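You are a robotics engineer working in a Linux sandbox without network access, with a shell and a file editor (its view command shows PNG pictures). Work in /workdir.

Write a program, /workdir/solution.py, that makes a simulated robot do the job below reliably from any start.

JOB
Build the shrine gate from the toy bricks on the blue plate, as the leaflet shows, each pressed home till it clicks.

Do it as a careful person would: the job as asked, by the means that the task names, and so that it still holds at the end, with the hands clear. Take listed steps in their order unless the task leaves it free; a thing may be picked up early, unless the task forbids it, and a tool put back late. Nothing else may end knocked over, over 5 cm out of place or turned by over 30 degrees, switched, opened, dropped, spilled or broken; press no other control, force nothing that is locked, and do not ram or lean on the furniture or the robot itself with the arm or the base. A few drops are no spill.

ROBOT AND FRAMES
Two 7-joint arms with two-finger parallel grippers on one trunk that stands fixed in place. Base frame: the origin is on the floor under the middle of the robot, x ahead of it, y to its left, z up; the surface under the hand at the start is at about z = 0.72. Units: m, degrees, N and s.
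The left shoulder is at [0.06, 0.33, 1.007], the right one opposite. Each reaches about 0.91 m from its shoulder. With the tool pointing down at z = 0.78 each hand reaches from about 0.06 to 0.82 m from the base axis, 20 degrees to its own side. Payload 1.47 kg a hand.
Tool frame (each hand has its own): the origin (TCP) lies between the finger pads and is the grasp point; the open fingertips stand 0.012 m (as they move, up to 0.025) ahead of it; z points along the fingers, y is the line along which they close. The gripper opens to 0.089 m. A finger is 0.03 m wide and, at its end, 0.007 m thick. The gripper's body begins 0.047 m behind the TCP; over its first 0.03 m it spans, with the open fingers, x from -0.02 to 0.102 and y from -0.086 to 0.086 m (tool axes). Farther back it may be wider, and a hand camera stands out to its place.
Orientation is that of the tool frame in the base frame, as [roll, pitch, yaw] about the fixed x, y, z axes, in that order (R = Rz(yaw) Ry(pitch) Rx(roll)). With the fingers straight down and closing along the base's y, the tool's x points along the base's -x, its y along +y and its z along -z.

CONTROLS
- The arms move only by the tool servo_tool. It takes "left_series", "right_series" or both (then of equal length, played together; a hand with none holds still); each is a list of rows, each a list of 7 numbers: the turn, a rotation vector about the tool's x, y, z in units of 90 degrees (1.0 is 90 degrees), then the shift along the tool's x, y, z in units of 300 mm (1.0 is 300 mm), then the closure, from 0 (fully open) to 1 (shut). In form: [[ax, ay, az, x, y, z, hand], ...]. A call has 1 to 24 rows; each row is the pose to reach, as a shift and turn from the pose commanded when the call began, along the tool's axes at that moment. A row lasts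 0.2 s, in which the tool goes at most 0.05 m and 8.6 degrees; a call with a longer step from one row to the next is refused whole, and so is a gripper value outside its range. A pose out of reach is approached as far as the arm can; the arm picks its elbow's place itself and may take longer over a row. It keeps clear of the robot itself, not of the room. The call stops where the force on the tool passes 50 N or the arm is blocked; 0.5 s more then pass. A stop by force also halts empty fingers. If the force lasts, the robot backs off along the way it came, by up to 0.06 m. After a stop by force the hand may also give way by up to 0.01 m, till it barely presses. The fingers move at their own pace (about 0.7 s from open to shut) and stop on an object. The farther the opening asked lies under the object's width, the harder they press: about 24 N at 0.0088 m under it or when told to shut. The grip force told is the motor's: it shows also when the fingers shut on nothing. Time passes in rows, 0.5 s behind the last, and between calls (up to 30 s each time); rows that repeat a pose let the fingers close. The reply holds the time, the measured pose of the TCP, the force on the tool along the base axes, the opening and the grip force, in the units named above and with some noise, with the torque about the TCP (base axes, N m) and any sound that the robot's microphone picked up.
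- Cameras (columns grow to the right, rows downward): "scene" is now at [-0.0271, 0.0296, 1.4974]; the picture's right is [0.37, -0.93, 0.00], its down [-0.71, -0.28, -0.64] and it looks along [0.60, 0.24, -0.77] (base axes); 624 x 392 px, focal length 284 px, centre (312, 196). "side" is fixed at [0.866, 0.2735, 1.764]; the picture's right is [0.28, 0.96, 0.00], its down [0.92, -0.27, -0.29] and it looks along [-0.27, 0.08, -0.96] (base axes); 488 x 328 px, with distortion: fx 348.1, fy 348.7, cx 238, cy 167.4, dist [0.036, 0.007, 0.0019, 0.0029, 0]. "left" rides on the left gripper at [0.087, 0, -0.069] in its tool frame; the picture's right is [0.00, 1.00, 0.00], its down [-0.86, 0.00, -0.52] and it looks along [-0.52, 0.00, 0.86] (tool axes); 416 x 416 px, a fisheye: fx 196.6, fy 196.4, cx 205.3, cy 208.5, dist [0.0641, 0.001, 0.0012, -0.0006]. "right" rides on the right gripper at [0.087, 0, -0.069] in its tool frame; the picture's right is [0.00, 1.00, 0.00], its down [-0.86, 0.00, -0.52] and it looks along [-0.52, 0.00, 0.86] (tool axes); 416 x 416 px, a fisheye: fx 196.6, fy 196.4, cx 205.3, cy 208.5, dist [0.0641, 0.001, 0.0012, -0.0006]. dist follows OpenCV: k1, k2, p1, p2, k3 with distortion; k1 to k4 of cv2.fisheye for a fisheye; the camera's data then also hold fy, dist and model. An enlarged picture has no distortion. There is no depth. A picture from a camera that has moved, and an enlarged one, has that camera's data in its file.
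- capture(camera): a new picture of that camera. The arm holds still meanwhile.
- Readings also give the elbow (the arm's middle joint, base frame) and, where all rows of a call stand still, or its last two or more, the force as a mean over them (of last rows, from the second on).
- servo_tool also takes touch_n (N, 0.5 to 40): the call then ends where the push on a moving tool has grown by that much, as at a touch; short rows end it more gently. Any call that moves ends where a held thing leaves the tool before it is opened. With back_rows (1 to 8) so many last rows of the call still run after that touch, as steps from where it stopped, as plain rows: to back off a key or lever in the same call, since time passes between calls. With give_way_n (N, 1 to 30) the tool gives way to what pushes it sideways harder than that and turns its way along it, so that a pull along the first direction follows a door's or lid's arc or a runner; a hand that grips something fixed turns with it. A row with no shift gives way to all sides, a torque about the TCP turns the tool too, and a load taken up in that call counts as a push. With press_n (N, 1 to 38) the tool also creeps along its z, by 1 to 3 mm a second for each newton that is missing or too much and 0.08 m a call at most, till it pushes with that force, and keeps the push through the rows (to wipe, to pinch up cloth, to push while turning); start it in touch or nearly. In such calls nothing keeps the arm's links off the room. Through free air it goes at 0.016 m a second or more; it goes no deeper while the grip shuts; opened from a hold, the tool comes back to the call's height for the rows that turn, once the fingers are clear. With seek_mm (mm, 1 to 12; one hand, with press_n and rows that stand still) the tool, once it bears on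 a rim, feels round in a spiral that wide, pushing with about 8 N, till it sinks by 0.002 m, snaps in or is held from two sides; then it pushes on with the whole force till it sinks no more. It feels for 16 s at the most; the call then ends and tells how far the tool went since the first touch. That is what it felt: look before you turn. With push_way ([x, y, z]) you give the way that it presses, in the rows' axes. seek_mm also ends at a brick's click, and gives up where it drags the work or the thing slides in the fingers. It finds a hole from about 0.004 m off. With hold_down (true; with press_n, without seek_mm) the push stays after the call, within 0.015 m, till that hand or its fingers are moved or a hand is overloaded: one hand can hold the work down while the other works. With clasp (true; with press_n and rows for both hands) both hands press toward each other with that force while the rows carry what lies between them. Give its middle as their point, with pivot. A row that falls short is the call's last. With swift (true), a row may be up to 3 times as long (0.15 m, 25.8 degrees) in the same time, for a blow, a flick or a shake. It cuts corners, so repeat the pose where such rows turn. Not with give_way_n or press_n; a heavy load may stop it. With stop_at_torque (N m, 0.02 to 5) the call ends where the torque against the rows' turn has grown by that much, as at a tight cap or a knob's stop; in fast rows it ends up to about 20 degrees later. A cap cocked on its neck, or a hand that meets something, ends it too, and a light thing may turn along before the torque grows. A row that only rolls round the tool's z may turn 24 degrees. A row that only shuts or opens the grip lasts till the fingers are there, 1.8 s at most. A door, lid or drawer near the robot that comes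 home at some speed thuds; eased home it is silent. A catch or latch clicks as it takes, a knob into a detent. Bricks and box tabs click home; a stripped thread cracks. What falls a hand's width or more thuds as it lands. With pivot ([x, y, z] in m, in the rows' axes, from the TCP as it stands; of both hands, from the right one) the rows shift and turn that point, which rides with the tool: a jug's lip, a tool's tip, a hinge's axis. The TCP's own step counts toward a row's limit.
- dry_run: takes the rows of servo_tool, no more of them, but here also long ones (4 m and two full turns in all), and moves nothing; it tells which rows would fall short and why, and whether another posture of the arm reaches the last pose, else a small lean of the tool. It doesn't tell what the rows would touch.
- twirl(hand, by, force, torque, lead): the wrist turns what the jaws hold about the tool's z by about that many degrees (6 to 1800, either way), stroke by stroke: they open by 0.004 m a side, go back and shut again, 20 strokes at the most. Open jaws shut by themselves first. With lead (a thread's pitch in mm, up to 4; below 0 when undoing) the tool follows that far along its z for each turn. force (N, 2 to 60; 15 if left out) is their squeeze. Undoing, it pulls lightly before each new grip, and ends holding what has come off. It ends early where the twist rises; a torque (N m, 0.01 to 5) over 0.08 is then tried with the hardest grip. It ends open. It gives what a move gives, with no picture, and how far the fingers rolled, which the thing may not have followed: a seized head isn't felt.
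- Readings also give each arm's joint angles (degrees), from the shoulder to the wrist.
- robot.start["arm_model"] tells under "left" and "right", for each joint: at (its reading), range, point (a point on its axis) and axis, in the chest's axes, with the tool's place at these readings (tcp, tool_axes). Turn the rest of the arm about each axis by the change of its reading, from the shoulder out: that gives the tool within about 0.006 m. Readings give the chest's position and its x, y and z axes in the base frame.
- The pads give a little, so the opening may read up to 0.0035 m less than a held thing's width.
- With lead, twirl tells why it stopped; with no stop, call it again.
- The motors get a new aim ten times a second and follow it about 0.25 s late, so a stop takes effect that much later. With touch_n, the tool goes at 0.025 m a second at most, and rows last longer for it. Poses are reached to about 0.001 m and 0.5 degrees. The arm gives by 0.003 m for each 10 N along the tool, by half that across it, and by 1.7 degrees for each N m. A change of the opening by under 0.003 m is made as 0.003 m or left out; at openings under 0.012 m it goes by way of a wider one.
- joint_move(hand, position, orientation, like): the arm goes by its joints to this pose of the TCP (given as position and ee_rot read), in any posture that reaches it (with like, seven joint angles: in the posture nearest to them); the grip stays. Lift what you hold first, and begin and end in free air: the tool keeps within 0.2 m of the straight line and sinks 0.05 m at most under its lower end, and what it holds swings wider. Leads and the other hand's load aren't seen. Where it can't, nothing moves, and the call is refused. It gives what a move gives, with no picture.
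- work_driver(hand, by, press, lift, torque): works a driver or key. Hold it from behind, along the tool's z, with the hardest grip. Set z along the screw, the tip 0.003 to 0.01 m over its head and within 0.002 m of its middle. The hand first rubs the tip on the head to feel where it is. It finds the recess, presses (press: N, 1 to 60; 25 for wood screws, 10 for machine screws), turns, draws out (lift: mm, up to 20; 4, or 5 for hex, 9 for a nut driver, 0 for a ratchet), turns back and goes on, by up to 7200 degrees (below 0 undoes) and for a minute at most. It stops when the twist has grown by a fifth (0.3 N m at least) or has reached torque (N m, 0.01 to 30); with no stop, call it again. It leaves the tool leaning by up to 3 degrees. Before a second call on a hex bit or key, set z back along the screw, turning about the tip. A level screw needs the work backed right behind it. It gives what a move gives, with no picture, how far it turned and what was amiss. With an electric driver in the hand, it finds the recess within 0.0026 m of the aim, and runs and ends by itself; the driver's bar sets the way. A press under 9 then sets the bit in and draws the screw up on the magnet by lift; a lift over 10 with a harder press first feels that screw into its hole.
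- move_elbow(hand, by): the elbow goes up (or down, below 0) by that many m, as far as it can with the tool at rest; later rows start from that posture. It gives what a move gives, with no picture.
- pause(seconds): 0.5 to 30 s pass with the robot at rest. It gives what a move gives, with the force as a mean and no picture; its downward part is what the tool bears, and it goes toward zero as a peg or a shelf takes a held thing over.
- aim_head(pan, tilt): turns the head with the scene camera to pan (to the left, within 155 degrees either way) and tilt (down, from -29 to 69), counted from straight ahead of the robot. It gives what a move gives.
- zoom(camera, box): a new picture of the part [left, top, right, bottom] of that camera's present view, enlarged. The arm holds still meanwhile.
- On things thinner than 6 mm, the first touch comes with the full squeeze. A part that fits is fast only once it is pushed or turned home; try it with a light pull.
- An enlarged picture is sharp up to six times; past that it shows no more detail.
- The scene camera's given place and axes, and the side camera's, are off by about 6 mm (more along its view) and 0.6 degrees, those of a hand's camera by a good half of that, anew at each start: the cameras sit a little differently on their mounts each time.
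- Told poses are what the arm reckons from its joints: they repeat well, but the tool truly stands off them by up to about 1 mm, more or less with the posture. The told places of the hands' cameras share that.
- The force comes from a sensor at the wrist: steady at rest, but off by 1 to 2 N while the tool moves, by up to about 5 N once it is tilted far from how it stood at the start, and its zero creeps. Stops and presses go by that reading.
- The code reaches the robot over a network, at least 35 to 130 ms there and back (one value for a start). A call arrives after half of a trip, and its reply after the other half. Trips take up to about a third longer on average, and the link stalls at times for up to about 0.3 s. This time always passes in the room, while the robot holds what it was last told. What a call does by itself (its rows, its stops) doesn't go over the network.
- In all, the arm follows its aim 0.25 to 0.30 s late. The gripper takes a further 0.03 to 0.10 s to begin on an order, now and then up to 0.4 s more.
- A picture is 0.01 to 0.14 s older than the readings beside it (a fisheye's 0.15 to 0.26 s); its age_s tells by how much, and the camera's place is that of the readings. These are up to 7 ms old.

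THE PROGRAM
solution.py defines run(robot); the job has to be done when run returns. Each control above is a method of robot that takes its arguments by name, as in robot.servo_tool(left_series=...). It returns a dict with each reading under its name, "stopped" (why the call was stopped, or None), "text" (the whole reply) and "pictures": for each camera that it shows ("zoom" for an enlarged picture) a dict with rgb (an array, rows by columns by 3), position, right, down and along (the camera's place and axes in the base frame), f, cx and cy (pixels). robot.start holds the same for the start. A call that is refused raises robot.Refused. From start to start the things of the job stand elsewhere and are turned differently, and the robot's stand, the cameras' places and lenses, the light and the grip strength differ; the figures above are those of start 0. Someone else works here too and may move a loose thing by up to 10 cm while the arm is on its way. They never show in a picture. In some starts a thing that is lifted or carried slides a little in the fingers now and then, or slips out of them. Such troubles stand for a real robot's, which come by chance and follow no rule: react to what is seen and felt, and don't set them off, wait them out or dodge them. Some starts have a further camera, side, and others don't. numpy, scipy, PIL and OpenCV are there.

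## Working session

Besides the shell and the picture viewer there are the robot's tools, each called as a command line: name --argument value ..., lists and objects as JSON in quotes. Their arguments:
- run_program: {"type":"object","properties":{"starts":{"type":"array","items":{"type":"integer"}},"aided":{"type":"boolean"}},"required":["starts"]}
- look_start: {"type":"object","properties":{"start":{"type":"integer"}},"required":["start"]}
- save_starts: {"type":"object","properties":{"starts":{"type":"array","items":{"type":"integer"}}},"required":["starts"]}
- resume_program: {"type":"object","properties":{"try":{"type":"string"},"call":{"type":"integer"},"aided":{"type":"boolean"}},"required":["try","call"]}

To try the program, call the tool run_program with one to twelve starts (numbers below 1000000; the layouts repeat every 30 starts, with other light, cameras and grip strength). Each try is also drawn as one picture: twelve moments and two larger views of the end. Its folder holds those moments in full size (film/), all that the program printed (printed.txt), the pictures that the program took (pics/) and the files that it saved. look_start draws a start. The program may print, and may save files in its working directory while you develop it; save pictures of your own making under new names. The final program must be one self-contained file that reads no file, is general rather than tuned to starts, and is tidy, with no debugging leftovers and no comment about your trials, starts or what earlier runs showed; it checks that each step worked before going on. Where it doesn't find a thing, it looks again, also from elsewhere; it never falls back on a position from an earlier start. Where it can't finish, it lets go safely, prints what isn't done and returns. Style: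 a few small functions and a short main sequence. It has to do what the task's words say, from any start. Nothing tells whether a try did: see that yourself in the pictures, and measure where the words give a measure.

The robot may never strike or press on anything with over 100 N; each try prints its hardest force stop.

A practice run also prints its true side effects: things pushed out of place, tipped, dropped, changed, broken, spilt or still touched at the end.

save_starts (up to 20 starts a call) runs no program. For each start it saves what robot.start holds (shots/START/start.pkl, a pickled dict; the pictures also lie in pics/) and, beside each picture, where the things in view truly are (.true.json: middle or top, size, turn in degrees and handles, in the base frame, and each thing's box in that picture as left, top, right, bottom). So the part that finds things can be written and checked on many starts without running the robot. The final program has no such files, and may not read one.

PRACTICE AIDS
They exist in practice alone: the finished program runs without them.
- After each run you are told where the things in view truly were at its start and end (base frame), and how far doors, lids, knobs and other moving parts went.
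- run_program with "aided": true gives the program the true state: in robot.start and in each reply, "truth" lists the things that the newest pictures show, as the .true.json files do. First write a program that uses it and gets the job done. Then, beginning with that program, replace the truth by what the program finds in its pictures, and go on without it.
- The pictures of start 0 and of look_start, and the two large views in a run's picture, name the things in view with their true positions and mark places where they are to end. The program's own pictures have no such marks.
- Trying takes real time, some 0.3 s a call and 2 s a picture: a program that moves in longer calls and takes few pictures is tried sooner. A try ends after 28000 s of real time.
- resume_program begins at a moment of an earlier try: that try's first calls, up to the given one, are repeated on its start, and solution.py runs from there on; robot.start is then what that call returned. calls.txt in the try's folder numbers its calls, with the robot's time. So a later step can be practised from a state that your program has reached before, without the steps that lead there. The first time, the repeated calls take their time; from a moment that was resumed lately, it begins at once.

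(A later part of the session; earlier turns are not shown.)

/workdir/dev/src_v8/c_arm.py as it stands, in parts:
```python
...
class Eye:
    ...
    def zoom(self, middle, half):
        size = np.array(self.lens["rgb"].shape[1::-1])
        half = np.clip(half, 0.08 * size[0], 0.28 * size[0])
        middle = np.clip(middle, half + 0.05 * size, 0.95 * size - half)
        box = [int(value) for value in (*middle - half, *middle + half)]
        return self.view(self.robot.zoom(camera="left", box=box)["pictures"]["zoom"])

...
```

run_program --starts '[212,213,214,215,216,217,218,219,220,221,222,223]'

```text
start 212: the program ran to its end; ended at 843 s after 510 calls; force stops 0; side effects: none; picture: runs/047_start212/film.png
truly, at the start (base frame, m): blue base plate middle [0.672, 0.311, 0.725], turned 65.0 degrees; grey two-by-two brick middle [0.61, 0.583, 0.732], turned -115.0 degrees; grey two-by-two brick middle [0.487, 0.035, 0.732], turned -97.0 degrees; red two-by-two brick middle [0.616, 0.453, 0.732], turned -67.0 degrees; red two-by-two brick middle [0.676, 0.619, 0.732], turned -74.0 degrees; red two-by-two brick middle [0.571, 0.393, 0.732], turned -116.0 degrees; red two-by-two brick middle [0.545, 0.155, 0.732], turned -112.0 degrees; red two-by-eight building plate middle [0.423, 0.177, 0.725], turned -50.0 degrees; yellow two-by-two brick middle [0.552, 0.47, 0.732], turned -114.0 degrees; red two-by-two brick middle [0.743, 0.439, 0.732], turned -99.0 degrees; red two-by-two brick middle [0.67, 0.478, 0.732], turned 95.0 degrees; red two-by-eight brick middle [0.803, 0.072, 0.732], turned 77.0 degrees; black two-by-four brick middle [0.548, 0.264, 0.732], turned -115.0 degrees; black two-by-three sloped brick middle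 [0.617, 0.101, 0.732], turned -52.0 degrees; black two-by-three sloped brick middle [0.759, 0.525, 0.732], turned 118.0 degrees; leaflet middle [0.346, 0.572, 0.853], turned 76.0 degrees
truly, at the end (base frame, m): blue base plate middle [0.671, 0.311, 0.725], turned 67.0 degrees; grey two-by-two brick middle [0.683, 0.341, 0.738], turned -113.0 degrees; grey two-by-two brick middle [0.659, 0.282, 0.738], turned -23.0 degrees; red two-by-two brick middle [0.683, 0.341, 0.777], turned -23.0 degrees; red two-by-two brick middle [0.658, 0.282, 0.802], turned 157.0 degrees; red two-by-two brick middle [0.683, 0.341, 0.757], turned 157.0 degrees; red two-by-two brick middle [0.683, 0.341, 0.802], turned -23.0 degrees; red two-by-eight building plate middle [0.671, 0.311, 0.789], turned 67.0 degrees; yellow two-by-two brick middle [0.671, 0.311, 0.802], turned 157.0 degrees; red two-by-two brick middle [0.658, 0.282, 0.757], turned -23.0 degrees; red two-by-two brick middle [0.658, 0.282, 0.777], turned 157.0 degrees; red two-by-eight brick middle [0.671, 0.311, 0.821], turned 67.0 degrees; black two-by-four brick middle [0.671, 0.311, 0.841], turned -113.0 degrees; black two-by-three sloped brick middle [0.692, 0.363, 0.841], turned 67.0 degrees; black two-by-three sloped brick middle [0.649, 0.259, 0.841], turned -113.0 degrees; toy mallet middle [0.25, -0.264, 0.859], turned 90.0 degrees
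Setback: the black 2x3 slope does not sit in the fingers as it should.
The shrine gate is built.

start 213: the program ran to its end; ended at 1330 s after 604 calls; force stops 0; side effects: none; picture: runs/047_start213/film.png
truly, at the start (base frame, m): blue base plate middle [0.67, 0.342, 0.725], turned 68.0 degrees; grey two-by-two brick middle [0.71, 0.61, 0.732], turned -93.0 degrees; grey two-by-two brick middle [0.604, 0.012, 0.732], turned -65.0 degrees; red two-by-two brick middle [0.551, 0.436, 0.732], turned -91.0 degrees; red two-by-two brick middle [0.602, 0.558, 0.732], turned -102.0 degrees; red two-by-two brick middle [0.577, 0.315, 0.732], turned -97.0 degrees; red two-by-two brick middle [0.636, 0.139, 0.732], turned -76.0 degrees; red two-by-eight building plate middle [0.541, 0.086, 0.725], turned -85.0 degrees; yellow two-by-two brick middle [0.549, 0.528, 0.732], turned -94.0 degrees; red two-by-two brick middle [0.777, 0.466, 0.732], turned -81.0 degrees; red two-by-two brick middle [0.66, 0.558, 0.732], turned 93.0 degrees; red two-by-eight brick middle [0.762, 0.1, 0.732], turned 128.0 degrees; black two-by-four brick middle [0.488, 0.316, 0.732], turned -86.0 degrees; black two-by-three sloped brick middle [0.486, 0.23, 0.732], turned -99.0 degrees; black two-by-three sloped brick middle [0.755, 0.552, 0.732], turned 82.0 degrees; leaflet middle [0.372, 0.59, 0.853], turned 100.0 degrees
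truly, at the end (base frame, m): blue base plate middle [0.664, 0.336, 0.725], turned 67.0 degrees; grey two-by-two brick middle [0.677, 0.365, 0.738], turned 157.0 degrees; grey two-by-two brick middle [0.652, 0.307, 0.738], turned -113.0 degrees; red two-by-two brick middle [0.651, 0.307, 0.802], turned 157.0 degrees; red two-by-two brick middle [0.677, 0.365, 0.776], turned 157.0 degrees; red two-by-two brick middle [0.652, 0.307, 0.777], turned -23.0 degrees; red two-by-two brick middle [0.677, 0.365, 0.757], turned -23.0 degrees; red two-by-eight building plate middle [0.664, 0.336, 0.789], turned -113.0 degrees; yellow two-by-two brick middle [0.664, 0.336, 0.802], turned 157.0 degrees; red two-by-two brick middle [0.677, 0.365, 0.802], turned -23.0 degrees; red two-by-two brick middle [0.652, 0.307, 0.757], turned 157.0 degrees; red two-by-eight brick middle [0.664, 0.336, 0.821], turned -113.0 degrees; black two-by-four brick middle [0.664, 0.336, 0.841], turned -113.0 degrees; black two-by-three sloped brick middle [0.609, 0.34, 0.726], turned -109.0 degrees; black two-by-three sloped brick middle [0.686, 0.388, 0.84], turned 67.0 degrees; leaflet middle [0.372, 0.59, 0.853], turned 100.0 degrees
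Setback: the left arm did not get where it should (stopped in row 3 (left hand): the held thing left the tool; the commanded pose is now the measured one).
Setback: the left arm did not get where it should (stopped in row 16 (left hand): the held thing left the tool; the commanded pose is now the measured one).
Setback: no black 2x3 slope is in sight that can be gripped.
Setback: no black 2x3 slope is in sight that can be gripped.
Setback: the black 2x3 slope is not in the fingers.
Setback: no black 2x3 slope is in sight that can be gripped.
Setback: no black 2x3 slope is in sight that can be gripped.
Setback: no black 2x3 slope is in sight that can be gripped.
Setback: no black 2x3 slope is in sight that can be gripped.
Setback: no black 2x3 slope is in sight that can be gripped.
Setback: no black 2x3 slope is in sight that can be gripped.
Setback: no black 2x3 slope is in sight that can be gripped.
Not done (gave up after 10 tries). Still to be built in: black 2x3 slope.

start 214: the program ran to its end; ended at 773 s after 479 calls; force stops 0; side effects: none; picture: runs/047_start214/film.png
truly, at the start (base frame, m): blue base plate middle [0.698, 0.367, 0.725], turned 101.0 degrees; grey two-by-two brick middle [0.602, 0.579, 0.732], turned -108.0 degrees; grey two-by-two brick middle [0.547, 0.134, 0.732], turned -71.0 degrees; red two-by-two brick middle [0.541, 0.428, 0.732], turned -92.0 degrees; red two-by-two brick middle [0.581, 0.659, 0.732], turned -69.0 degrees; red two-by-two brick middle [0.551, 0.333, 0.732], turned -85.0 degrees; red two-by-two brick middle [0.682, 0.232, 0.732], turned -72.0 degrees; red two-by-eight building plate middle [0.455, 0.141, 0.725], turned -93.0 degrees; yellow two-by-two brick middle [0.565, 0.493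, 0.732], turned -108.0 degrees; red two-by-two brick middle [0.7, 0.494, 0.732], turned -77.0 degrees; red two-by-two brick middle [0.672, 0.556, 0.732], turned 106.0 degrees; red two-by-eight brick middle [0.71, 0.101, 0.732], turned 76.0 degrees; black two-by-four brick middle [0.61, 0.404, 0.732], turned -75.0 degrees; black two-by-three sloped brick middle [0.607, 0.188, 0.732], turned -70.0 degrees; black two-by-three sloped brick middle [0.799, 0.465, 0.732], turned 55.0 degrees; leaflet middle [0.411, 0.485, 0.853], turned 91.0 degrees
truly, at the end (base frame, m): blue base plate middle [0.691, 0.365, 0.725], turned 102.0 degrees; grey two-by-two brick middle [0.684, 0.397, 0.738], turned -168.0 degrees; grey two-by-two brick middle [0.697, 0.334, 0.738], turned 12.0 degrees; red two-by-two brick middle [0.697, 0.334, 0.802], turned -168.0 degrees; red two-by-two brick middle [0.697, 0.334, 0.776], turned -168.0 degrees; red two-by-two brick middle [0.684, 0.397, 0.802], turned 12.0 degrees; red two-by-two brick middle [0.697, 0.334, 0.757], turned 12.0 degrees; red two-by-eight building plate middle [0.691, 0.365, 0.789], turned -78.0 degrees; yellow two-by-two brick middle [0.69, 0.365, 0.802], turned -168.0 degrees; red two-by-two brick middle [0.684, 0.397, 0.757], turned -168.0 degrees; red two-by-two brick middle [0.684, 0.397, 0.776], turned 12.0 degrees; red two-by-eight brick middle [0.69, 0.365, 0.821], turned 102.0 degrees; black two-by-four brick middle [0.69, 0.365, 0.841], turned -78.0 degrees; black two-by-three sloped brick middle [0.679, 0.42, 0.84], turned 102.0 degrees; black two-by-three sloped brick middle [0.702, 0.31, 0.841], turned -78.0 degrees; leaflet middle [0.411, 0.485, 0.853], turned 91.0 degrees
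The shrine gate is built.

start 215: the program ran to its end; ended at 797 s after 487 calls; force stops 0; side effects: none; picture: runs/047_start215/film.png
truly, at the start (base frame, m): blue base plate middle [0.648, 0.341, 0.725], turned 82.0 degrees; grey two-by-two brick middle [0.736, 0.489, 0.732], turned -118.0 degrees; grey two-by-two brick middle [0.606, 0.082, 0.732], turned -64.0 degrees; red two-by-two brick middle [0.493, 0.339, 0.732], turned -68.0 degrees; red two-by-two brick middle [0.562, 0.652, 0.732], turned -72.0 degrees; red two-by-two brick middle [0.567, 0.335, 0.732], turned -124.0 degrees; red two-by-two brick middle [0.581, 0.181, 0.732], turned -77.0 degrees; red two-by-eight building plate middle [0.477, 0.06, 0.725], turned -98.0 degrees; yellow two-by-two brick middle [0.485, 0.397, 0.732], turned -98.0 degrees; red two-by-two brick middle [0.797, 0.46, 0.732], turned -118.0 degrees; red two-by-two brick middle [0.55, 0.508, 0.732], turned 97.0 degrees; red two-by-eight brick middle [0.748, 0.103, 0.732], turned 114.0 degrees; black two-by-four brick middle [0.509, 0.267, 0.732], turned -97.0 degrees; black two-by-three sloped brick middle [0.655, 0.166, 0.732], turned -55.0 degrees; black two-by-three sloped brick middle [0.708, 0.566, 0.732], turned 98.0 degrees; leaflet middle [0.303, 0.437, 0.853], turned 94.0 degrees
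truly, at the end (base frame, m): blue base plate middle [0.644, 0.339, 0.725], turned 83.0 degrees; grey two-by-two brick middle [0.648, 0.371, 0.738], turned 173.0 degrees; grey two-by-two brick middle [0.64, 0.308, 0.738], turned -97.0 degrees; red two-by-two brick middle [0.648, 0.371, 0.802], turned 83.0 degrees; red two-by-two brick middle [0.64, 0.308, 0.802], turned 173.0 degrees; red two-by-two brick middle [0.648, 0.371, 0.757], turned 173.0 degrees; red two-by-two brick middle [0.64, 0.308, 0.757], turned -7.0 degrees; red two-by-eight building plate middle [0.644, 0.339, 0.789], turned -97.0 degrees; yellow two-by-two brick middle [0.644, 0.339, 0.802], turned -97.0 degrees; red two-by-two brick middle [0.648, 0.371, 0.776], turned 173.0 degrees; red two-by-two brick middle [0.64, 0.308, 0.777], turned -7.0 degrees; red two-by-eight brick middle [0.644, 0.339, 0.821], turned -97.0 degrees; black two-by-four brick middle [0.644, 0.339, 0.841], turned -97.0 degrees; black two-by-three sloped brick middle [0.651, 0.395, 0.841], turned 83.0 degrees; black two-by-three sloped brick middle [0.637, 0.284, 0.841], turned -97.0 degrees; leaflet middle [0.303, 0.437, 0.853], turned 94.0 degrees
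Setback: the left arm did not get where it should (stopped in row 5 (left hand): the held thing left the tool; the commanded pose is now the measured one).
Setback: the left arm did not get where it should (stopped in row 4 (left hand): the held thing left the tool; the commanded pose is now the measured one).
The shrine gate is built.

start 216: the program ran to its end; ended at 699 s after 440 calls; force stops 0; side effects: none; picture: runs/047_start216/film.png
truly, at the start (base frame, m): blue base plate middle [0.685, 0.372, 0.725], turned 103.0 degrees; grey two-by-two brick middle [0.538, 0.542, 0.732], turned -86.0 degrees; grey two-by-two brick middle [0.578, 0.003, 0.732], turned -87.0 degrees; red two-by-two brick middle [0.581, 0.305, 0.732], turned -103.0 degrees; red two-by-two brick middle [0.736, 0.674, 0.732], turned -110.0 degrees; red two-by-two brick middle [0.546, 0.391, 0.732], turned -73.0 degrees; red two-by-two brick middle [0.502, 0.202, 0.732], turned -114.0 degrees; red two-by-eight building plate middle [0.512, 0.082, 0.725], turned -93.0 degrees; yellow two-by-two brick middle [0.556, 0.463, 0.732], turned -80.0 degrees; red two-by-two brick middle [0.779, 0.45, 0.732], turned -67.0 degrees; red two-by-two brick middle [0.663, 0.528, 0.732], turned 106.0 degrees; red two-by-eight brick middle [0.695, 0.029, 0.732], turned 66.0 degrees; black two-by-four brick middle [0.624, 0.188, 0.732], turned -60.0 degrees; black two-by-three sloped brick middle [0.693, 0.137, 0.732], turned -80.0 degrees; black two-by-three sloped brick middle [0.737, 0.518, 0.732], turned 93.0 degrees; leaflet middle [0.317, 0.588, 0.853], turned 92.0 degrees
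truly, at the end (base frame, m): blue base plate middle [0.683, 0.372, 0.725], turned 105.0 degrees; grey two-by-two brick middle [0.675, 0.403, 0.738], turned -165.0 degrees; grey two-by-two brick middle [0.691, 0.341, 0.738], turned 15.0 degrees; red two-by-two brick middle [0.675, 0.403, 0.757], turned -165.0 degrees; red two-by-two brick middle [0.691, 0.341, 0.802], turned 105.0 degrees; red two-by-two brick middle [0.691, 0.341, 0.757], turned -165.0 degrees; red two-by-two brick middle [0.691, 0.341, 0.777], turned -165.0 degrees; red two-by-eight building plate middle [0.683, 0.372, 0.789], turned -75.0 degrees; yellow two-by-two brick middle [0.683, 0.372, 0.802], turned -165.0 degrees; red two-by-two brick middle [0.674, 0.403, 0.802], turned 15.0 degrees; red two-by-two brick middle [0.675, 0.403, 0.777], turned 15.0 degrees; red two-by-eight brick middle [0.683, 0.372, 0.821], turned 105.0 degrees; black two-by-four brick middle [0.683, 0.372, 0.841], turned -75.0 degrees; black two-by-three sloped brick middle [0.697, 0.318, 0.841], turned -75.0 degrees; black two-by-three sloped brick middle [0.668, 0.426, 0.841], turned 105.0 degrees
The shrine gate is built.

start 217: the program ran to its end; ended at 768 s after 476 calls; force stops 0; side effects: none; picture: runs/047_start217/film.png
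truly, at the start (base frame, m): blue base plate middle [0.63, 0.331, 0.725], turned 98.0 degrees; grey two-by-two brick middle [0.735, 0.468, 0.732], turned -90.0 degrees; grey two-by-two brick middle [0.566, -0.002, 0.732], turned -102.0 degrees; red two-by-two brick middle [0.55, 0.425, 0.732], turned -80.0 degrees; red two-by-two brick middle [0.638, 0.62, 0.732], turned -108.0 degrees; red two-by-two brick middle [0.532, 0.338, 0.732], turned -78.0 degrees; red two-by-two brick middle [0.542, 0.148, 0.732], turned -114.0 degrees; red two-by-eight building plate middle [0.444, 0.132, 0.725], turned -95.0 degrees; yellow two-by-two brick middle [0.62, 0.559, 0.732], turned -103.0 degrees; red two-by-two brick middle [0.803, 0.396, 0.732], turned -55.0 degrees; red two-by-two brick middle [0.579, 0.479, 0.732], turned 79.0 degrees; red two-by-eight brick middle [0.675, 0.122, 0.732], turned 83.0 degrees; black two-by-four brick middle [0.526, 0.26, 0.732], turned -99.0 degrees; black two-by-three sloped brick middle [0.611, 0.092, 0.732], turned -96.0 degrees; black two-by-three sloped brick middle [0.802, 0.575, 0.732], turned 56.0 degrees; leaflet middle [0.382, 0.434, 0.853], turned 91.0 degrees
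truly, at the end (base frame, m): blue base plate middle [0.626, 0.331, 0.725], turned 100.0 degrees; grey two-by-two brick middle [0.62, 0.362, 0.738], turned -170.0 degrees; grey two-by-two brick middle [0.631, 0.299, 0.738], turned 10.0 degrees; red two-by-two brick middle [0.631, 0.299, 0.757], turned -170.0 degrees; red two-by-two brick middle [0.62, 0.362, 0.802], turned -80.0 degrees; red two-by-two brick middle [0.631, 0.299, 0.802], turned -80.0 degrees; red two-by-two brick middle [0.62, 0.362, 0.777], turned -170.0 degrees; red two-by-eight building plate middle [0.626, 0.331, 0.789], turned -80.0 degrees; yellow two-by-two brick middle [0.625, 0.331, 0.802], turned -170.0 degrees; red two-by-two brick middle [0.631, 0.299, 0.777], turned -170.0 degrees; red two-by-two brick middle [0.62, 0.362, 0.757], turned 100.0 degrees; red two-by-eight brick middle [0.625, 0.331, 0.821], turned 100.0 degrees; black two-by-four brick middle [0.625, 0.331, 0.841], turned -80.0 degrees; black two-by-three sloped brick middle [0.616, 0.386, 0.841], turned 100.0 degrees; black two-by-three sloped brick middle [0.635, 0.275, 0.841], turned -80.0 degrees; leaflet middle [0.382, 0.434, 0.853], turned 91.0 degrees
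The shrine gate is built.

start 218: the program ran to its end; ended at 714 s after 436 calls; force stops 0; side effects: none; picture: runs/047_start218/film.png
truly, at the start (base frame, m): blue base plate middle [0.659, 0.292, 0.725], turned 64.0 degrees; grey two-by-two brick middle [0.564, 0.565, 0.732], turned -76.0 degrees; grey two-by-two brick middle [0.619, 0.082, 0.732], turned -80.0 degrees; red two-by-two brick middle [0.583, 0.416, 0.732], turned -87.0 degrees; red two-by-two brick middle [0.757, 0.619, 0.732], turned -54.0 degrees; red two-by-two brick middle [0.551, 0.358, 0.732], turned -103.0 degrees; red two-by-two brick middle [0.637, 0.135, 0.732], turned -84.0 degrees; red two-by-eight building plate middle [0.544, 0.047, 0.725], turned -83.0 degrees; yellow two-by-two brick middle [0.543, 0.495, 0.732], turned -78.0 degrees; red two-by-two brick middle [0.772, 0.379, 0.732], turned -103.0 degrees; red two-by-two brick middle [0.661, 0.479, 0.732], turned 103.0 degrees; red two-by-eight brick middle [0.708, 0.063, 0.732], turned 68.0 degrees; black two-by-four brick middle [0.554, 0.291, 0.732], turned -93.0 degrees; black two-by-three sloped brick middle [0.494, 0.22, 0.732], turned -103.0 degrees; black two-by-three sloped brick middle [0.689, 0.598, 0.732], turned 67.0 degrees; leaflet middle [0.353, 0.52, 0.853], turned 102.0 degrees
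truly, at the end (base frame, m): blue base plate middle [0.657, 0.292, 0.725], turned 65.0 degrees; grey two-by-two brick middle [0.644, 0.263, 0.738], turned -25.0 degrees; grey two-by-two brick middle [0.671, 0.321, 0.738], turned -115.0 degrees; red two-by-two brick middle [0.671, 0.321, 0.757], turned -25.0 degrees; red two-by-two brick middle [0.644, 0.263, 0.802], turned -25.0 degrees; red two-by-two brick middle [0.671, 0.321, 0.802], turned -115.0 degrees; red two-by-two brick middle [0.644, 0.263, 0.757], turned -25.0 degrees; red two-by-eight building plate middle [0.657, 0.292, 0.789], turned -115.0 degrees; yellow two-by-two brick middle [0.657, 0.292, 0.802], turned -25.0 degrees; red two-by-two brick middle [0.644, 0.263, 0.776], turned 155.0 degrees; red two-by-two brick middle [0.671, 0.321, 0.777], turned 155.0 degrees; red two-by-eight brick middle [0.657, 0.292, 0.821], turned 65.0 degrees; black two-by-four brick middle [0.657, 0.292, 0.841], turned -115.0 degrees; black two-by-three sloped brick middle [0.681, 0.343, 0.841], turned 65.0 degrees; black two-by-three sloped brick middle [0.633, 0.241, 0.841], turned -115.0 degrees; leaflet middle [0.353, 0.52, 0.853], turned 102.0 degrees
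The shrine gate is built.

start 219: the program ran to its end; ended at 764 s after 454 calls; force stops 0; side effects: none; picture: runs/047_start219/film.png
truly, at the start (base frame, m): blue base plate middle [0.649, 0.311, 0.725], turned 84.0 degrees; grey two-by-two brick middle [0.618, 0.448, 0.732], turned -96.0 degrees; grey two-by-two brick middle [0.642, -0.016, 0.732], turned -106.0 degrees; red two-by-two brick middle [0.536, 0.421, 0.732], turned -58.0 degrees; red two-by-two brick middle [0.711, 0.676, 0.732], turned -100.0 degrees; red two-by-two brick middle [0.57, 0.35, 0.732], turned -97.0 degrees; red two-by-two brick middle [0.507, 0.189, 0.732], turned -124.0 degrees; red two-by-eight building plate middle [0.532, 0.042, 0.725], turned -105.0 degrees; yellow two-by-two brick middle [0.535, 0.5, 0.732], turned -69.0 degrees; red two-by-two brick middle [0.796, 0.405, 0.732], turned -58.0 degrees; red two-by-two brick middle [0.595, 0.518, 0.732], turned 96.0 degrees; red two-by-eight brick middle [0.676, 0.087, 0.732], turned 88.0 degrees; black two-by-four brick middle [0.532, 0.263, 0.732], turned -91.0 degrees; black two-by-three sloped brick middle [0.622, 0.153, 0.732], turned -99.0 degrees; black two-by-three sloped brick middle [0.76, 0.569, 0.732], turned 62.0 degrees; leaflet middle [0.338, 0.466, 0.853], turned 79.0 degrees
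truly, at the end (base frame, m): blue base plate middle [0.646, 0.31, 0.725], turned 85.0 degrees; grey two-by-two brick middle [0.649, 0.342, 0.738], turned 175.0 degrees; grey two-by-two brick middle [0.643, 0.278, 0.738], turned -5.0 degrees; red two-by-two brick middle [0.649, 0.342, 0.757], turned -5.0 degrees; red two-by-two brick middle [0.643, 0.278, 0.802], turned 175.0 degrees; red two-by-two brick middle [0.643, 0.278, 0.757], turned 175.0 degrees; red two-by-two brick middle [0.643, 0.278, 0.777], turned -95.0 degrees; red two-by-eight building plate middle [0.646, 0.31, 0.789], turned -95.0 degrees; yellow two-by-two brick middle [0.646, 0.31, 0.802], turned -5.0 degrees; red two-by-two brick middle [0.649, 0.342, 0.802], turned -5.0 degrees; red two-by-two brick middle [0.649, 0.342, 0.777], turned -5.0 degrees; red two-by-eight brick middle [0.646, 0.31, 0.821], turned 85.0 degrees; black two-by-four brick middle [0.646, 0.31, 0.841], turned -95.0 degrees; black two-by-three sloped brick middle [0.651, 0.366, 0.841], turned 85.0 degrees; black two-by-three sloped brick middle [0.641, 0.254, 0.841], turned -95.0 degrees; leaflet middle [0.338, 0.466, 0.853], turned 79.0 degrees
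The shrine gate is built.

start 220: the program ran to its end; ended at 737 s after 453 calls; force stops 0; side effects: none; picture: runs/047_start220/film.png
truly, at the start (base frame, m): blue base plate middle [0.647, 0.342, 0.725], turned 86.0 degrees; grey two-by-two brick middle [0.565, 0.564, 0.732], turned -112.0 degrees; grey two-by-two brick middle [0.506, 0.056, 0.732], turned -94.0 degrees; red two-by-two brick middle [0.57, 0.438, 0.732], turned -121.0 degrees; red two-by-two brick middle [0.532, 0.667, 0.732], turned -57.0 degrees; red two-by-two brick middle [0.548, 0.316, 0.732], turned -82.0 degrees; red two-by-two brick middle [0.567, 0.255, 0.732], turned -78.0 degrees; red two-by-eight building plate middle [0.453, 0.162, 0.725], turned -113.0 degrees; yellow two-by-two brick middle [0.509, 0.514, 0.732], turned -101.0 degrees; red two-by-two brick middle [0.729, 0.451, 0.732], turned -79.0 degrees; red two-by-two brick middle [0.702, 0.51, 0.732], turned 89.0 degrees; red two-by-eight brick middle [0.792, 0.176, 0.732], turned 67.0 degrees; black two-by-four brick middle [0.625, 0.185, 0.732], turned -56.0 degrees; black two-by-three sloped brick middle [0.706, 0.206, 0.732], turned -75.0 degrees; black two-by-three sloped brick middle [0.782, 0.539, 0.732], turned 114.0 degrees; leaflet middle [0.342, 0.571, 0.853], turned 92.0 degrees
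truly, at the end (base frame, m): blue base plate middle [0.643, 0.339, 0.725], turned 86.0 degrees; grey two-by-two brick middle [0.645, 0.371, 0.738], turned -94.0 degrees; grey two-by-two brick middle [0.641, 0.307, 0.738], turned -4.0 degrees; red two-by-two brick middle [0.645, 0.371, 0.776], turned 176.0 degrees; red two-by-two brick middle [0.641, 0.307, 0.802], turned 176.0 degrees; red two-by-two brick middle [0.645, 0.371, 0.757], turned -4.0 degrees; red two-by-two brick middle [0.641, 0.307, 0.757], turned -4.0 degrees; red two-by-eight building plate middle [0.643, 0.339, 0.789], turned -94.0 degrees; yellow two-by-two brick middle [0.643, 0.339, 0.802], turned 176.0 degrees; red two-by-two brick middle [0.641, 0.307, 0.777], turned -4.0 degrees; red two-by-two brick middle [0.645, 0.371, 0.802], turned 176.0 degrees; red two-by-eight brick middle [0.643, 0.339, 0.821], turned 86.0 degrees; black two-by-four brick middle [0.643, 0.339, 0.841], turned -94.0 degrees; black two-by-three sloped brick middle [0.647, 0.395, 0.841], turned 86.0 degrees; black two-by-three sloped brick middle [0.639, 0.283, 0.841], turned -94.0 degrees
The shrine gate is built.

start 221: the program ran to its end; ended at 903 s after 564 calls; force stops 0; side effects: none; picture: runs/047_start221/film.png
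truly, at the start (base frame, m): blue base plate middle [0.693, 0.343, 0.725], turned 80.0 degrees; grey two-by-two brick middle [0.545, 0.575, 0.732], turned -72.0 degrees; grey two-by-two brick middle [0.687, -0.016, 0.732], turned -81.0 degrees; red two-by-two brick middle [0.56, 0.441, 0.732], turned -107.0 degrees; red two-by-two brick middle [0.584, 0.637, 0.732], turned -75.0 degrees; red two-by-two brick middle [0.591, 0.364, 0.732], turned -114.0 degrees; red two-by-two brick middle [0.597, 0.17, 0.732], turned -119.0 degrees; red two-by-eight building plate middle [0.555, 0.056, 0.725], turned -90.0 degrees; yellow two-by-two brick middle [0.637, 0.576, 0.732], turned -63.0 degrees; red two-by-two brick middle [0.8, 0.437, 0.732], turned -81.0 degrees; red two-by-two brick middle [0.661, 0.503, 0.732], turned 80.0 degrees; red two-by-eight brick middle [0.731, 0.143, 0.732], turned 70.0 degrees; black two-by-four brick middle [0.556, 0.287, 0.732], turned -116.0 degrees; black two-by-three sloped brick middle [0.659, 0.128, 0.732], turned -102.0 degrees; black two-by-three sloped brick middle [0.731, 0.564, 0.732], turned 84.0 degrees; leaflet middle [0.364, 0.465, 0.853], turned 101.0 degrees
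truly, at the end (base frame, m): blue base plate middle [0.681, 0.346, 0.725], turned 80.0 degrees; grey two-by-two brick middle [0.687, 0.377, 0.738], turned -10.0 degrees; grey two-by-two brick middle [0.676, 0.314, 0.738], turned -10.0 degrees; red two-by-two brick middle [0.687, 0.378, 0.777], turned 171.0 degrees; red two-by-two brick middle [0.686, 0.378, 0.802], turned -10.0 degrees; red two-by-two brick middle [0.687, 0.377, 0.757], turned 171.0 degrees; red two-by-two brick middle [0.676, 0.314, 0.777], turned 170.0 degrees; red two-by-eight building plate middle [0.681, 0.346, 0.789], turned -100.0 degrees; yellow two-by-two brick middle [0.681, 0.346, 0.802], turned -10.0 degrees; red two-by-two brick middle [0.676, 0.314, 0.802], turned -10.0 degrees; red two-by-two brick middle [0.676, 0.314, 0.757], turned -10.0 degrees; red two-by-eight brick middle [0.681, 0.346, 0.821], turned 80.0 degrees; black two-by-four brick middle [0.681, 0.346, 0.841], turned -100.0 degrees; black two-by-three sloped brick middle [0.69, 0.401, 0.841], turned 80.0 degrees; black two-by-three sloped brick middle [0.672, 0.291, 0.841], turned -100.0 degrees; leaflet middle [0.364, 0.465, 0.853], turned 101.0 degrees
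Setback: the left arm did not get where it should (stopped in row 5 (left hand): the held thing left the tool; the commanded pose is now the measured one).
The shrine gate is built.

start 222: the program ran to its end; ended at 774 s after 462 calls; force stops 0; side effects: none; picture: runs/047_start222/film.png
truly, at the start (base frame, m): blue base plate middle [0.666, 0.377, 0.725], turned 87.0 degrees; grey two-by-two brick middle [0.753, 0.585, 0.732], turned -125.0 degrees; grey two-by-two brick middle [0.705, 0.032, 0.732], turned -86.0 degrees; red two-by-two brick middle [0.524, 0.298, 0.732], turned -116.0 degrees; red two-by-two brick middle [0.588, 0.647, 0.732], turned -91.0 degrees; red two-by-two brick middle [0.59, 0.31, 0.732], turned -91.0 degrees; red two-by-two brick middle [0.562, 0.137, 0.732], turned -123.0 degrees; red two-by-eight building plate middle [0.478, 0.089, 0.725], turned -101.0 degrees; yellow two-by-two brick middle [0.544, 0.415, 0.732], turned -91.0 degrees; red two-by-two brick middle [0.744, 0.474, 0.732], turned -88.0 degrees; red two-by-two brick middle [0.658, 0.538, 0.732], turned 114.0 degrees; red two-by-eight brick middle [0.789, 0.173, 0.732], turned 52.0 degrees; black two-by-four brick middle [0.617, 0.217, 0.732], turned -107.0 degrees; black two-by-three sloped brick middle [0.68, 0.161, 0.732], turned -95.0 degrees; black two-by-three sloped brick middle [0.812, 0.498, 0.732], turned 84.0 degrees; leaflet middle [0.322, 0.383, 0.853], turned 87.0 degrees
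truly, at the end (base frame, m): blue base plate middle [0.659, 0.373, 0.725], turned 87.0 degrees; grey two-by-two brick middle [0.661, 0.405, 0.738], turned -93.0 degrees; grey two-by-two brick middle [0.657, 0.341, 0.738], turned -3.0 degrees; red two-by-two brick middle [0.661, 0.405, 0.777], turned 177.0 degrees; red two-by-two brick middle [0.657, 0.341, 0.802], turned 177.0 degrees; red two-by-two brick middle [0.661, 0.405, 0.757], turned -3.0 degrees; red two-by-two brick middle [0.661, 0.405, 0.802], turned -3.0 degrees; red two-by-eight building plate middle [0.659, 0.373, 0.789], turned -93.0 degrees; yellow two-by-two brick middle [0.659, 0.373, 0.802], turned -93.0 degrees; red two-by-two brick middle [0.657, 0.341, 0.757], turned 177.0 degrees; red two-by-two brick middle [0.657, 0.341, 0.777], turned 177.0 degrees; red two-by-eight brick middle [0.659, 0.373, 0.821], turned 87.0 degrees; black two-by-four brick middle [0.659, 0.373, 0.841], turned -93.0 degrees; black two-by-three sloped brick middle [0.662, 0.429, 0.841], turned 87.0 degrees; black two-by-three sloped brick middle [0.656, 0.317, 0.841], turned -93.0 degrees; leaflet middle [0.322, 0.383, 0.853], turned 87.0 degrees
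The shrine gate is built.

start 223: the program ran to its end; ended at 860 s after 511 calls; force stops 0; side effects: none; picture: runs/047_start223/film.png
truly, at the start (base frame, m): blue base plate middle [0.672, 0.382, 0.725], turned 99.0 degrees; grey two-by-two brick middle [0.546, 0.57, 0.732], turned -71.0 degrees; grey two-by-two brick middle [0.53, 0.044, 0.732], turned -108.0 degrees; red two-by-two brick middle [0.513, 0.418, 0.732], turned -88.0 degrees; red two-by-two brick middle [0.668, 0.667, 0.732], turned -85.0 degrees; red two-by-two brick middle [0.647, 0.249, 0.732], turned -122.0 degrees; red two-by-two brick middle [0.523, 0.173, 0.732], turned -119.0 degrees; red two-by-eight building plate middle [0.421, 0.203, 0.725], turned -92.0 degrees; yellow two-by-two brick middle [0.631, 0.556, 0.732], turned -88.0 degrees; red two-by-two brick middle [0.751, 0.424, 0.732], turned -97.0 degrees; red two-by-two brick middle [0.714, 0.544, 0.732], turned 92.0 degrees; red two-by-eight brick middle [0.688, 0.09, 0.732], turned 111.0 degrees; black two-by-four brick middle [0.531, 0.279, 0.732], turned -96.0 degrees; black two-by-three sloped brick middle [0.72, 0.222, 0.732], turned -123.0 degrees; black two-by-three sloped brick middle [0.783, 0.593, 0.732], turned 63.0 degrees; leaflet middle [0.349, 0.565, 0.853], turned 97.0 degrees
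truly, at the end (base frame, m): blue base plate middle [0.669, 0.379, 0.725], turned 100.0 degrees; grey two-by-two brick middle [0.663, 0.411, 0.738], turned -170.0 degrees; grey two-by-two brick middle [0.674, 0.348, 0.738], turned 10.0 degrees; red two-by-two brick middle [0.674, 0.348, 0.802], turned -170.0 degrees; red two-by-two brick middle [0.663, 0.411, 0.802], turned 10.0 degrees; red two-by-two brick middle [0.674, 0.348, 0.757], turned -170.0 degrees; red two-by-two brick middle [0.674, 0.348, 0.777], turned -170.0 degrees; red two-by-eight building plate middle [0.668, 0.38, 0.789], turned -80.0 degrees; yellow two-by-two brick middle [0.668, 0.38, 0.802], turned -170.0 degrees; red two-by-two brick middle [0.663, 0.411, 0.757], turned -170.0 degrees; red two-by-two brick middle [0.663, 0.411, 0.777], turned 10.0 degrees; red two-by-eight brick middle [0.668, 0.38, 0.821], turned 100.0 degrees; black two-by-four brick middle [0.668, 0.38, 0.841], turned -80.0 degrees; black two-by-three sloped brick middle [0.658, 0.435, 0.841], turned 101.0 degrees; black two-by-three sloped brick middle [0.679, 0.325, 0.841], turned -80.0 degrees; toy mallet middle [0.25, -0.264, 0.859], turned 90.0 degrees
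Setback: the left arm did not get where it should (stopped in row 7 (left hand): the held thing left the tool; the commanded pose is now the measured one).
Setback: the black 2x4 brick did not meet the studs of its seat.
The shrine gate is built.
```

View /workdir/runs/047_start213/film.png

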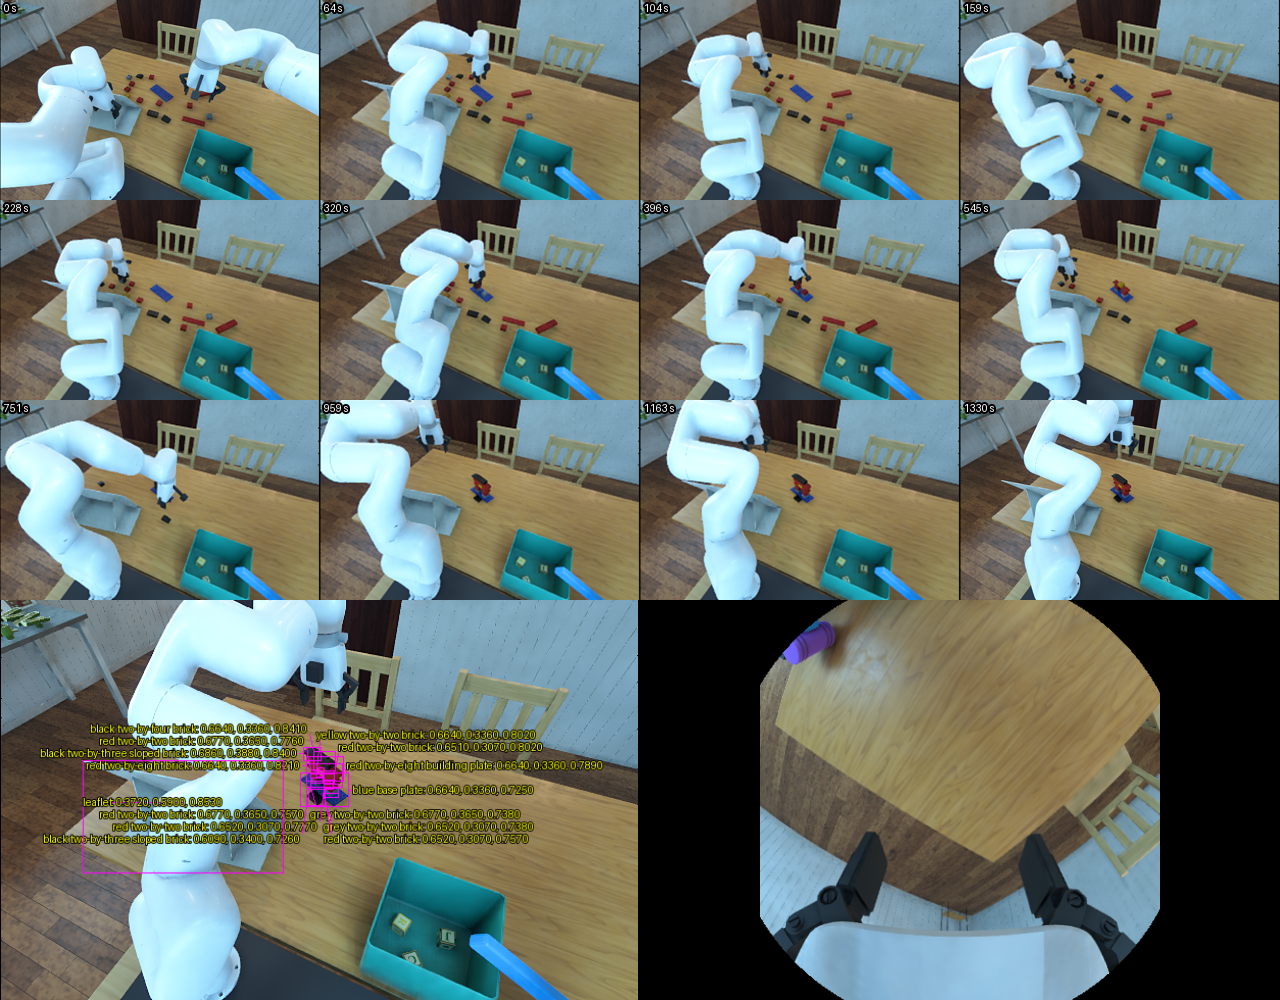

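```bash
cd /workdir; ls runs/047_start213 runs/047_start213/pics | tail -80 | tr '\n' ' '; grep -n -i "left the tool\|thud" runs/047_start213/calls.txt | cut -c1-250; sed -n '430,520p' runs/047_start213/calls.txt | cut -c1-170
```

```text
594_left.json 594_left.png 595_zoom.json 595_zoom.png 597_left.json 597_left.png 598_zoom.json 598_zoom.png 601_left.json 601_left.png 602_zoom.json 602_zoom.png 604_left.json 604_left.png 605_zoom.json 605_zoom.png 607_left.json 607_left.png 608_zoom.json 608_zoom.png 610_left.json 610_left.png 611_zoom.json 611_zoom.png 613_left.json 613_left.png 614_zoom.json 614_zoom.png 616_left.json 616_left.png 617_zoom.json 617_zoom.png 620_left.json 620_left.png 621_zoom.json 621_zoom.png 623_left.json 623_left.png 624_zoom.json 624_zoom.png 626_left.json 626_left.png 627_zoom.json 627_zoom.png 629_left.json 629_left.png 630_zoom.json 630_zoom.png 632_left.json 632_left.png 633_zoom.json 633_zoom.png 635_left.json 635_left.png 636_zoom.json 636_zoom.png 639_left.json 639_left.png 640_zoom.json 640_zoom.png 642_left.json 642_left.png 643_zoom.json 643_zoom.png 645_left.json 645_left.png 646_zoom.json 646_zoom.png 648_left.json 648_left.png 649_zoom.json 649_zoom.png 653_left.json 653_left.png 654_zoom.json 654_zoom.png 656_left.json 656_left.png 657_zoom.json 657_zoom.png 430 739.2 s servo_tool
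431 740.2 s servo_tool
432 741.2 s servo_tool
433 742.3 s servo_tool
434 743.3 s servo_tool
435 744.3 s servo_tool
436 745.3 s servo_tool
437 746.6 s servo_tool
438 747.4 s servo_tool
439 749.4 s servo_tool
440 751.0 s servo_tool
441 753.0 s servo_tool
442 753.1 s zoom
443 754.5 s servo_tool
444 756.7 s servo_tool
445 758.3 s servo_tool
446 759.5 s servo_tool
447 761.2 s servo_tool
448 764.8 s servo_tool
449 768.3 s servo_tool
450 769.7 s servo_tool
451 769.8 s capture
452 769.9 s zoom
453 773.4 s servo_tool
454 773.5 s capture
455 773.6 s zoom
456 777.1 s servo_tool
457 777.2 s capture
458 777.3 s zoom
459 790.8 s servo_tool
460 790.9 s capture
461 791.0 s zoom
462 794.5 s servo_tool
463 794.6 s capture
464 794.7 s zoom
465 798.1 s servo_tool
466 798.2 s capture
467 798.3 s zoom
468 829.6 s servo_tool
469 833.3 s servo_tool
470 836.9 s servo_tool
471 839.2 s servo_tool
472 839.2 s zoom
473 840.6 s servo_tool
474 842.8 s servo_tool
475 843.9 s servo_tool
476 845.1 s servo_tool
477 847.8 s servo_tool
478 850.8 s servo_tool
479 850.9 s zoom
480 853.8 s servo_tool
481 858.4 s servo_tool
482 859.4 s servo_tool
483 860.5 s servo_tool
484 861.9 s servo_tool
485 862.0 s zoom
486 862.1 s zoom
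487 866.4 s servo_tool
488 868.2 s servo_tool
489 869.2 s servo_tool
490 870.3 s servo_tool
491 871.3 s servo_tool
492 872.3 s servo_tool
493 873.4 s servo_tool
494 874.6 s servo_tool
495 908.8 s servo_tool
496 910.1 s servo_tool
497 910.1 s capture
498 910.2 s zoom
499 914.0 s servo_tool
500 914.1 s capture
501 914.2 s zoom
502 918.9 s servo_tool
503 918.9 s capture
504 919.0 s zoom
505 951.3 s servo_tool
506 951.4 s capture
507 951.5 s zoom
508 955.0 s servo_tool
509 955.1 s capture
510 955.2 s zoom
511 958.6 s servo_tool
512 958.7 s capture
513 958.8 s zoom
514 972.0 s servo_tool
515 972.1 s capture
516 972.2 s zoom
517 975.8 s servo_tool
518 975.9 s capture
519 976.0 s zoom
520 979.5 s servo_tool
```

```bash
cd /workdir; ls runs/047_start213/pics | grep png | awk -F_ '$1>=440 && $1<=560' | tr '\n' ' '; python3 - <<'EOF'
import cv2,glob,numpy as np
fs=sorted(glob.glob('/workdir/runs/047_start213/pics/*zoom.png'))
fs=[f for f in fs if 465<=int(f.split('/')[-1][:3])<=575]
ims=[]
for f in fs[:24]:
    im=cv2.resize(cv2.imread(f),(300,300)); cv2.putText(im,f.split('/')[-1][:3],(4,18),0,0.6,(255,255,255),2); ims.append(im)
while len(ims)%6: ims.append(np.zeros((300,300,3),np.uint8))
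cv2.imwrite('/workdir/dev/m1.png',np.vstack([np.hstack(ims[i:i+6]) for i in range(0,len(ims),6)]))
EOF
```

```text
456_zoom.png 465_zoom.png 471_zoom.png 472_zoom.png 488_zoom.png 497_left.png 498_zoom.png 500_left.png 501_zoom.png 503_left.png 504_zoom.png 507_left.png 508_zoom.png 510_left.png 511_zoom.png 513_left.png 514_zoom.png 520_zoom.png 527_zoom.png 533_zoom.png 534_zoom.png 546_left.png 547_zoom.png 549_left.png 550_zoom.png 552_left.png 553_zoom.png 555_left.png 556_zoom.png 558_left.png 559_zoom.png 
```

View /workdir/dev/m1.png

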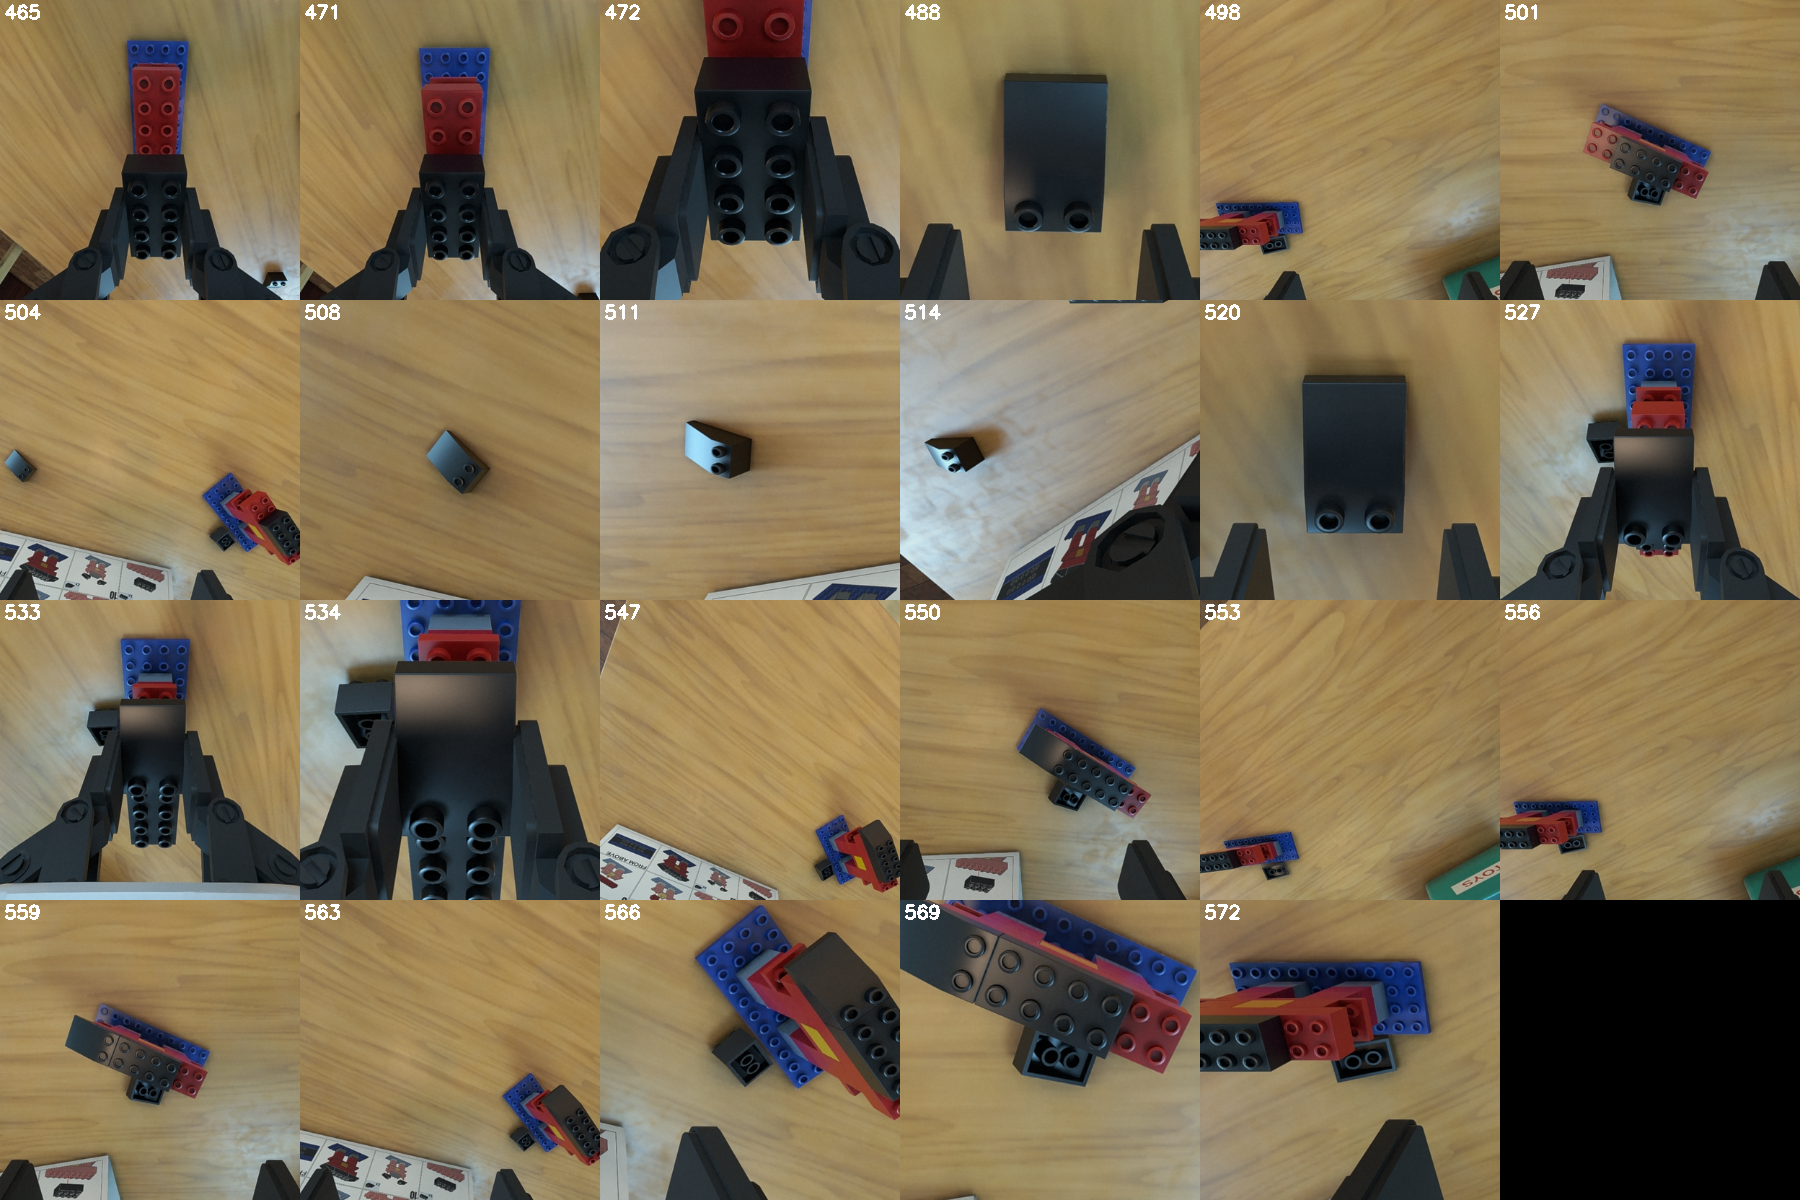

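```bash
cd /workdir; for r in runs/046_start252 runs/047_start212 runs/047_start213 runs/047_start218 runs/047_start223 runs/044* runs/043* runs/042* runs/041* runs/040* runs/039*; do echo $r $(stat -c %y $r/calls.txt | cut -c12-19) $(ls -tr $r/pics | head -1 | xargs -I{} stat -c %y $r/pics/{} | cut -c12-19) $(ls -t $r/pics | head -1 | xargs -I{} stat -c %y $r/pics/{} | cut -c12-19) $(tail -1 $r/calls.txt); done; cat runs/047_start213/pics/566_zoom.json | head -c 900; ls runs/047_start213 runs/047_start213/pics | head -40 | tr '\n' ' '
```

```text
runs/046_start252 00:00:00 00:00:00 00:00:00 945 1938.4 s servo_tool
runs/047_start212 00:00:00 00:00:00 00:00:00 510 842.9 s servo_tool
runs/047_start213 00:00:00 00:00:00 00:00:00 604 1329.7 s servo_tool
runs/047_start218 00:00:00 00:00:00 00:00:00 436 713.8 s servo_tool
runs/047_start223 00:00:00 00:00:00 00:00:00 511 860.2 s servo_tool
runs/044_start136 00:00:00 00:00:00 00:00:00 456 768.8 s servo_tool
runs/043_start136 00:00:00 00:00:00 00:00:00 436 741.5 s servo_tool
runs/042_start136 00:00:00 00:00:00 00:00:00 449 758.1 s servo_tool
runs/041_start202 00:00:00 00:00:00 00:00:00 488 870.1 s zoom
runs/040_start202 00:00:00 473 841.9 s servo_tool
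runs/039_start202 00:00:00 00:00:00 00:00:00 484 850.5 s zoom
{"position": [0.654, 0.5947, 1.1159], "right": [0.41, -0.9121, -0.0008], "down": [-0.8622, -0.3879, 0.3257], "along": [-0.2974, -0.1329, -0.9455], "f": 651.7, "cx": -133.5, "cy": 201.7, "age_s": 0.171}runs/047_start213: calls.txt film film.png pics printed.txt solution.py  runs/047_start213/pics: 000_left.json 000_left.png 000_right.json 000_right.png 000_scene.json 000_scene.png 000_side.json 000_side.png 009_left.json 009_left.png 010_zoom.json 010_zoom.png 013_left.json 013_left.png 014_zoom.json 014_zoom.png 016_left.json 016_left.png 017_zoom.json 017_zoom.png 022_zoom.json 022_zoom.png 026_zoom.json 026_zoom.png 030_zoom.json 030_zoom.png 048_zoom.json 048_zoom.png 060_left.json 060_left.png 061_zoom.json ls: cannot access 'runs/040_start202/pics': No such file or directory
ls: cannot access 'runs/040_start202/pics': No such file or directory
```

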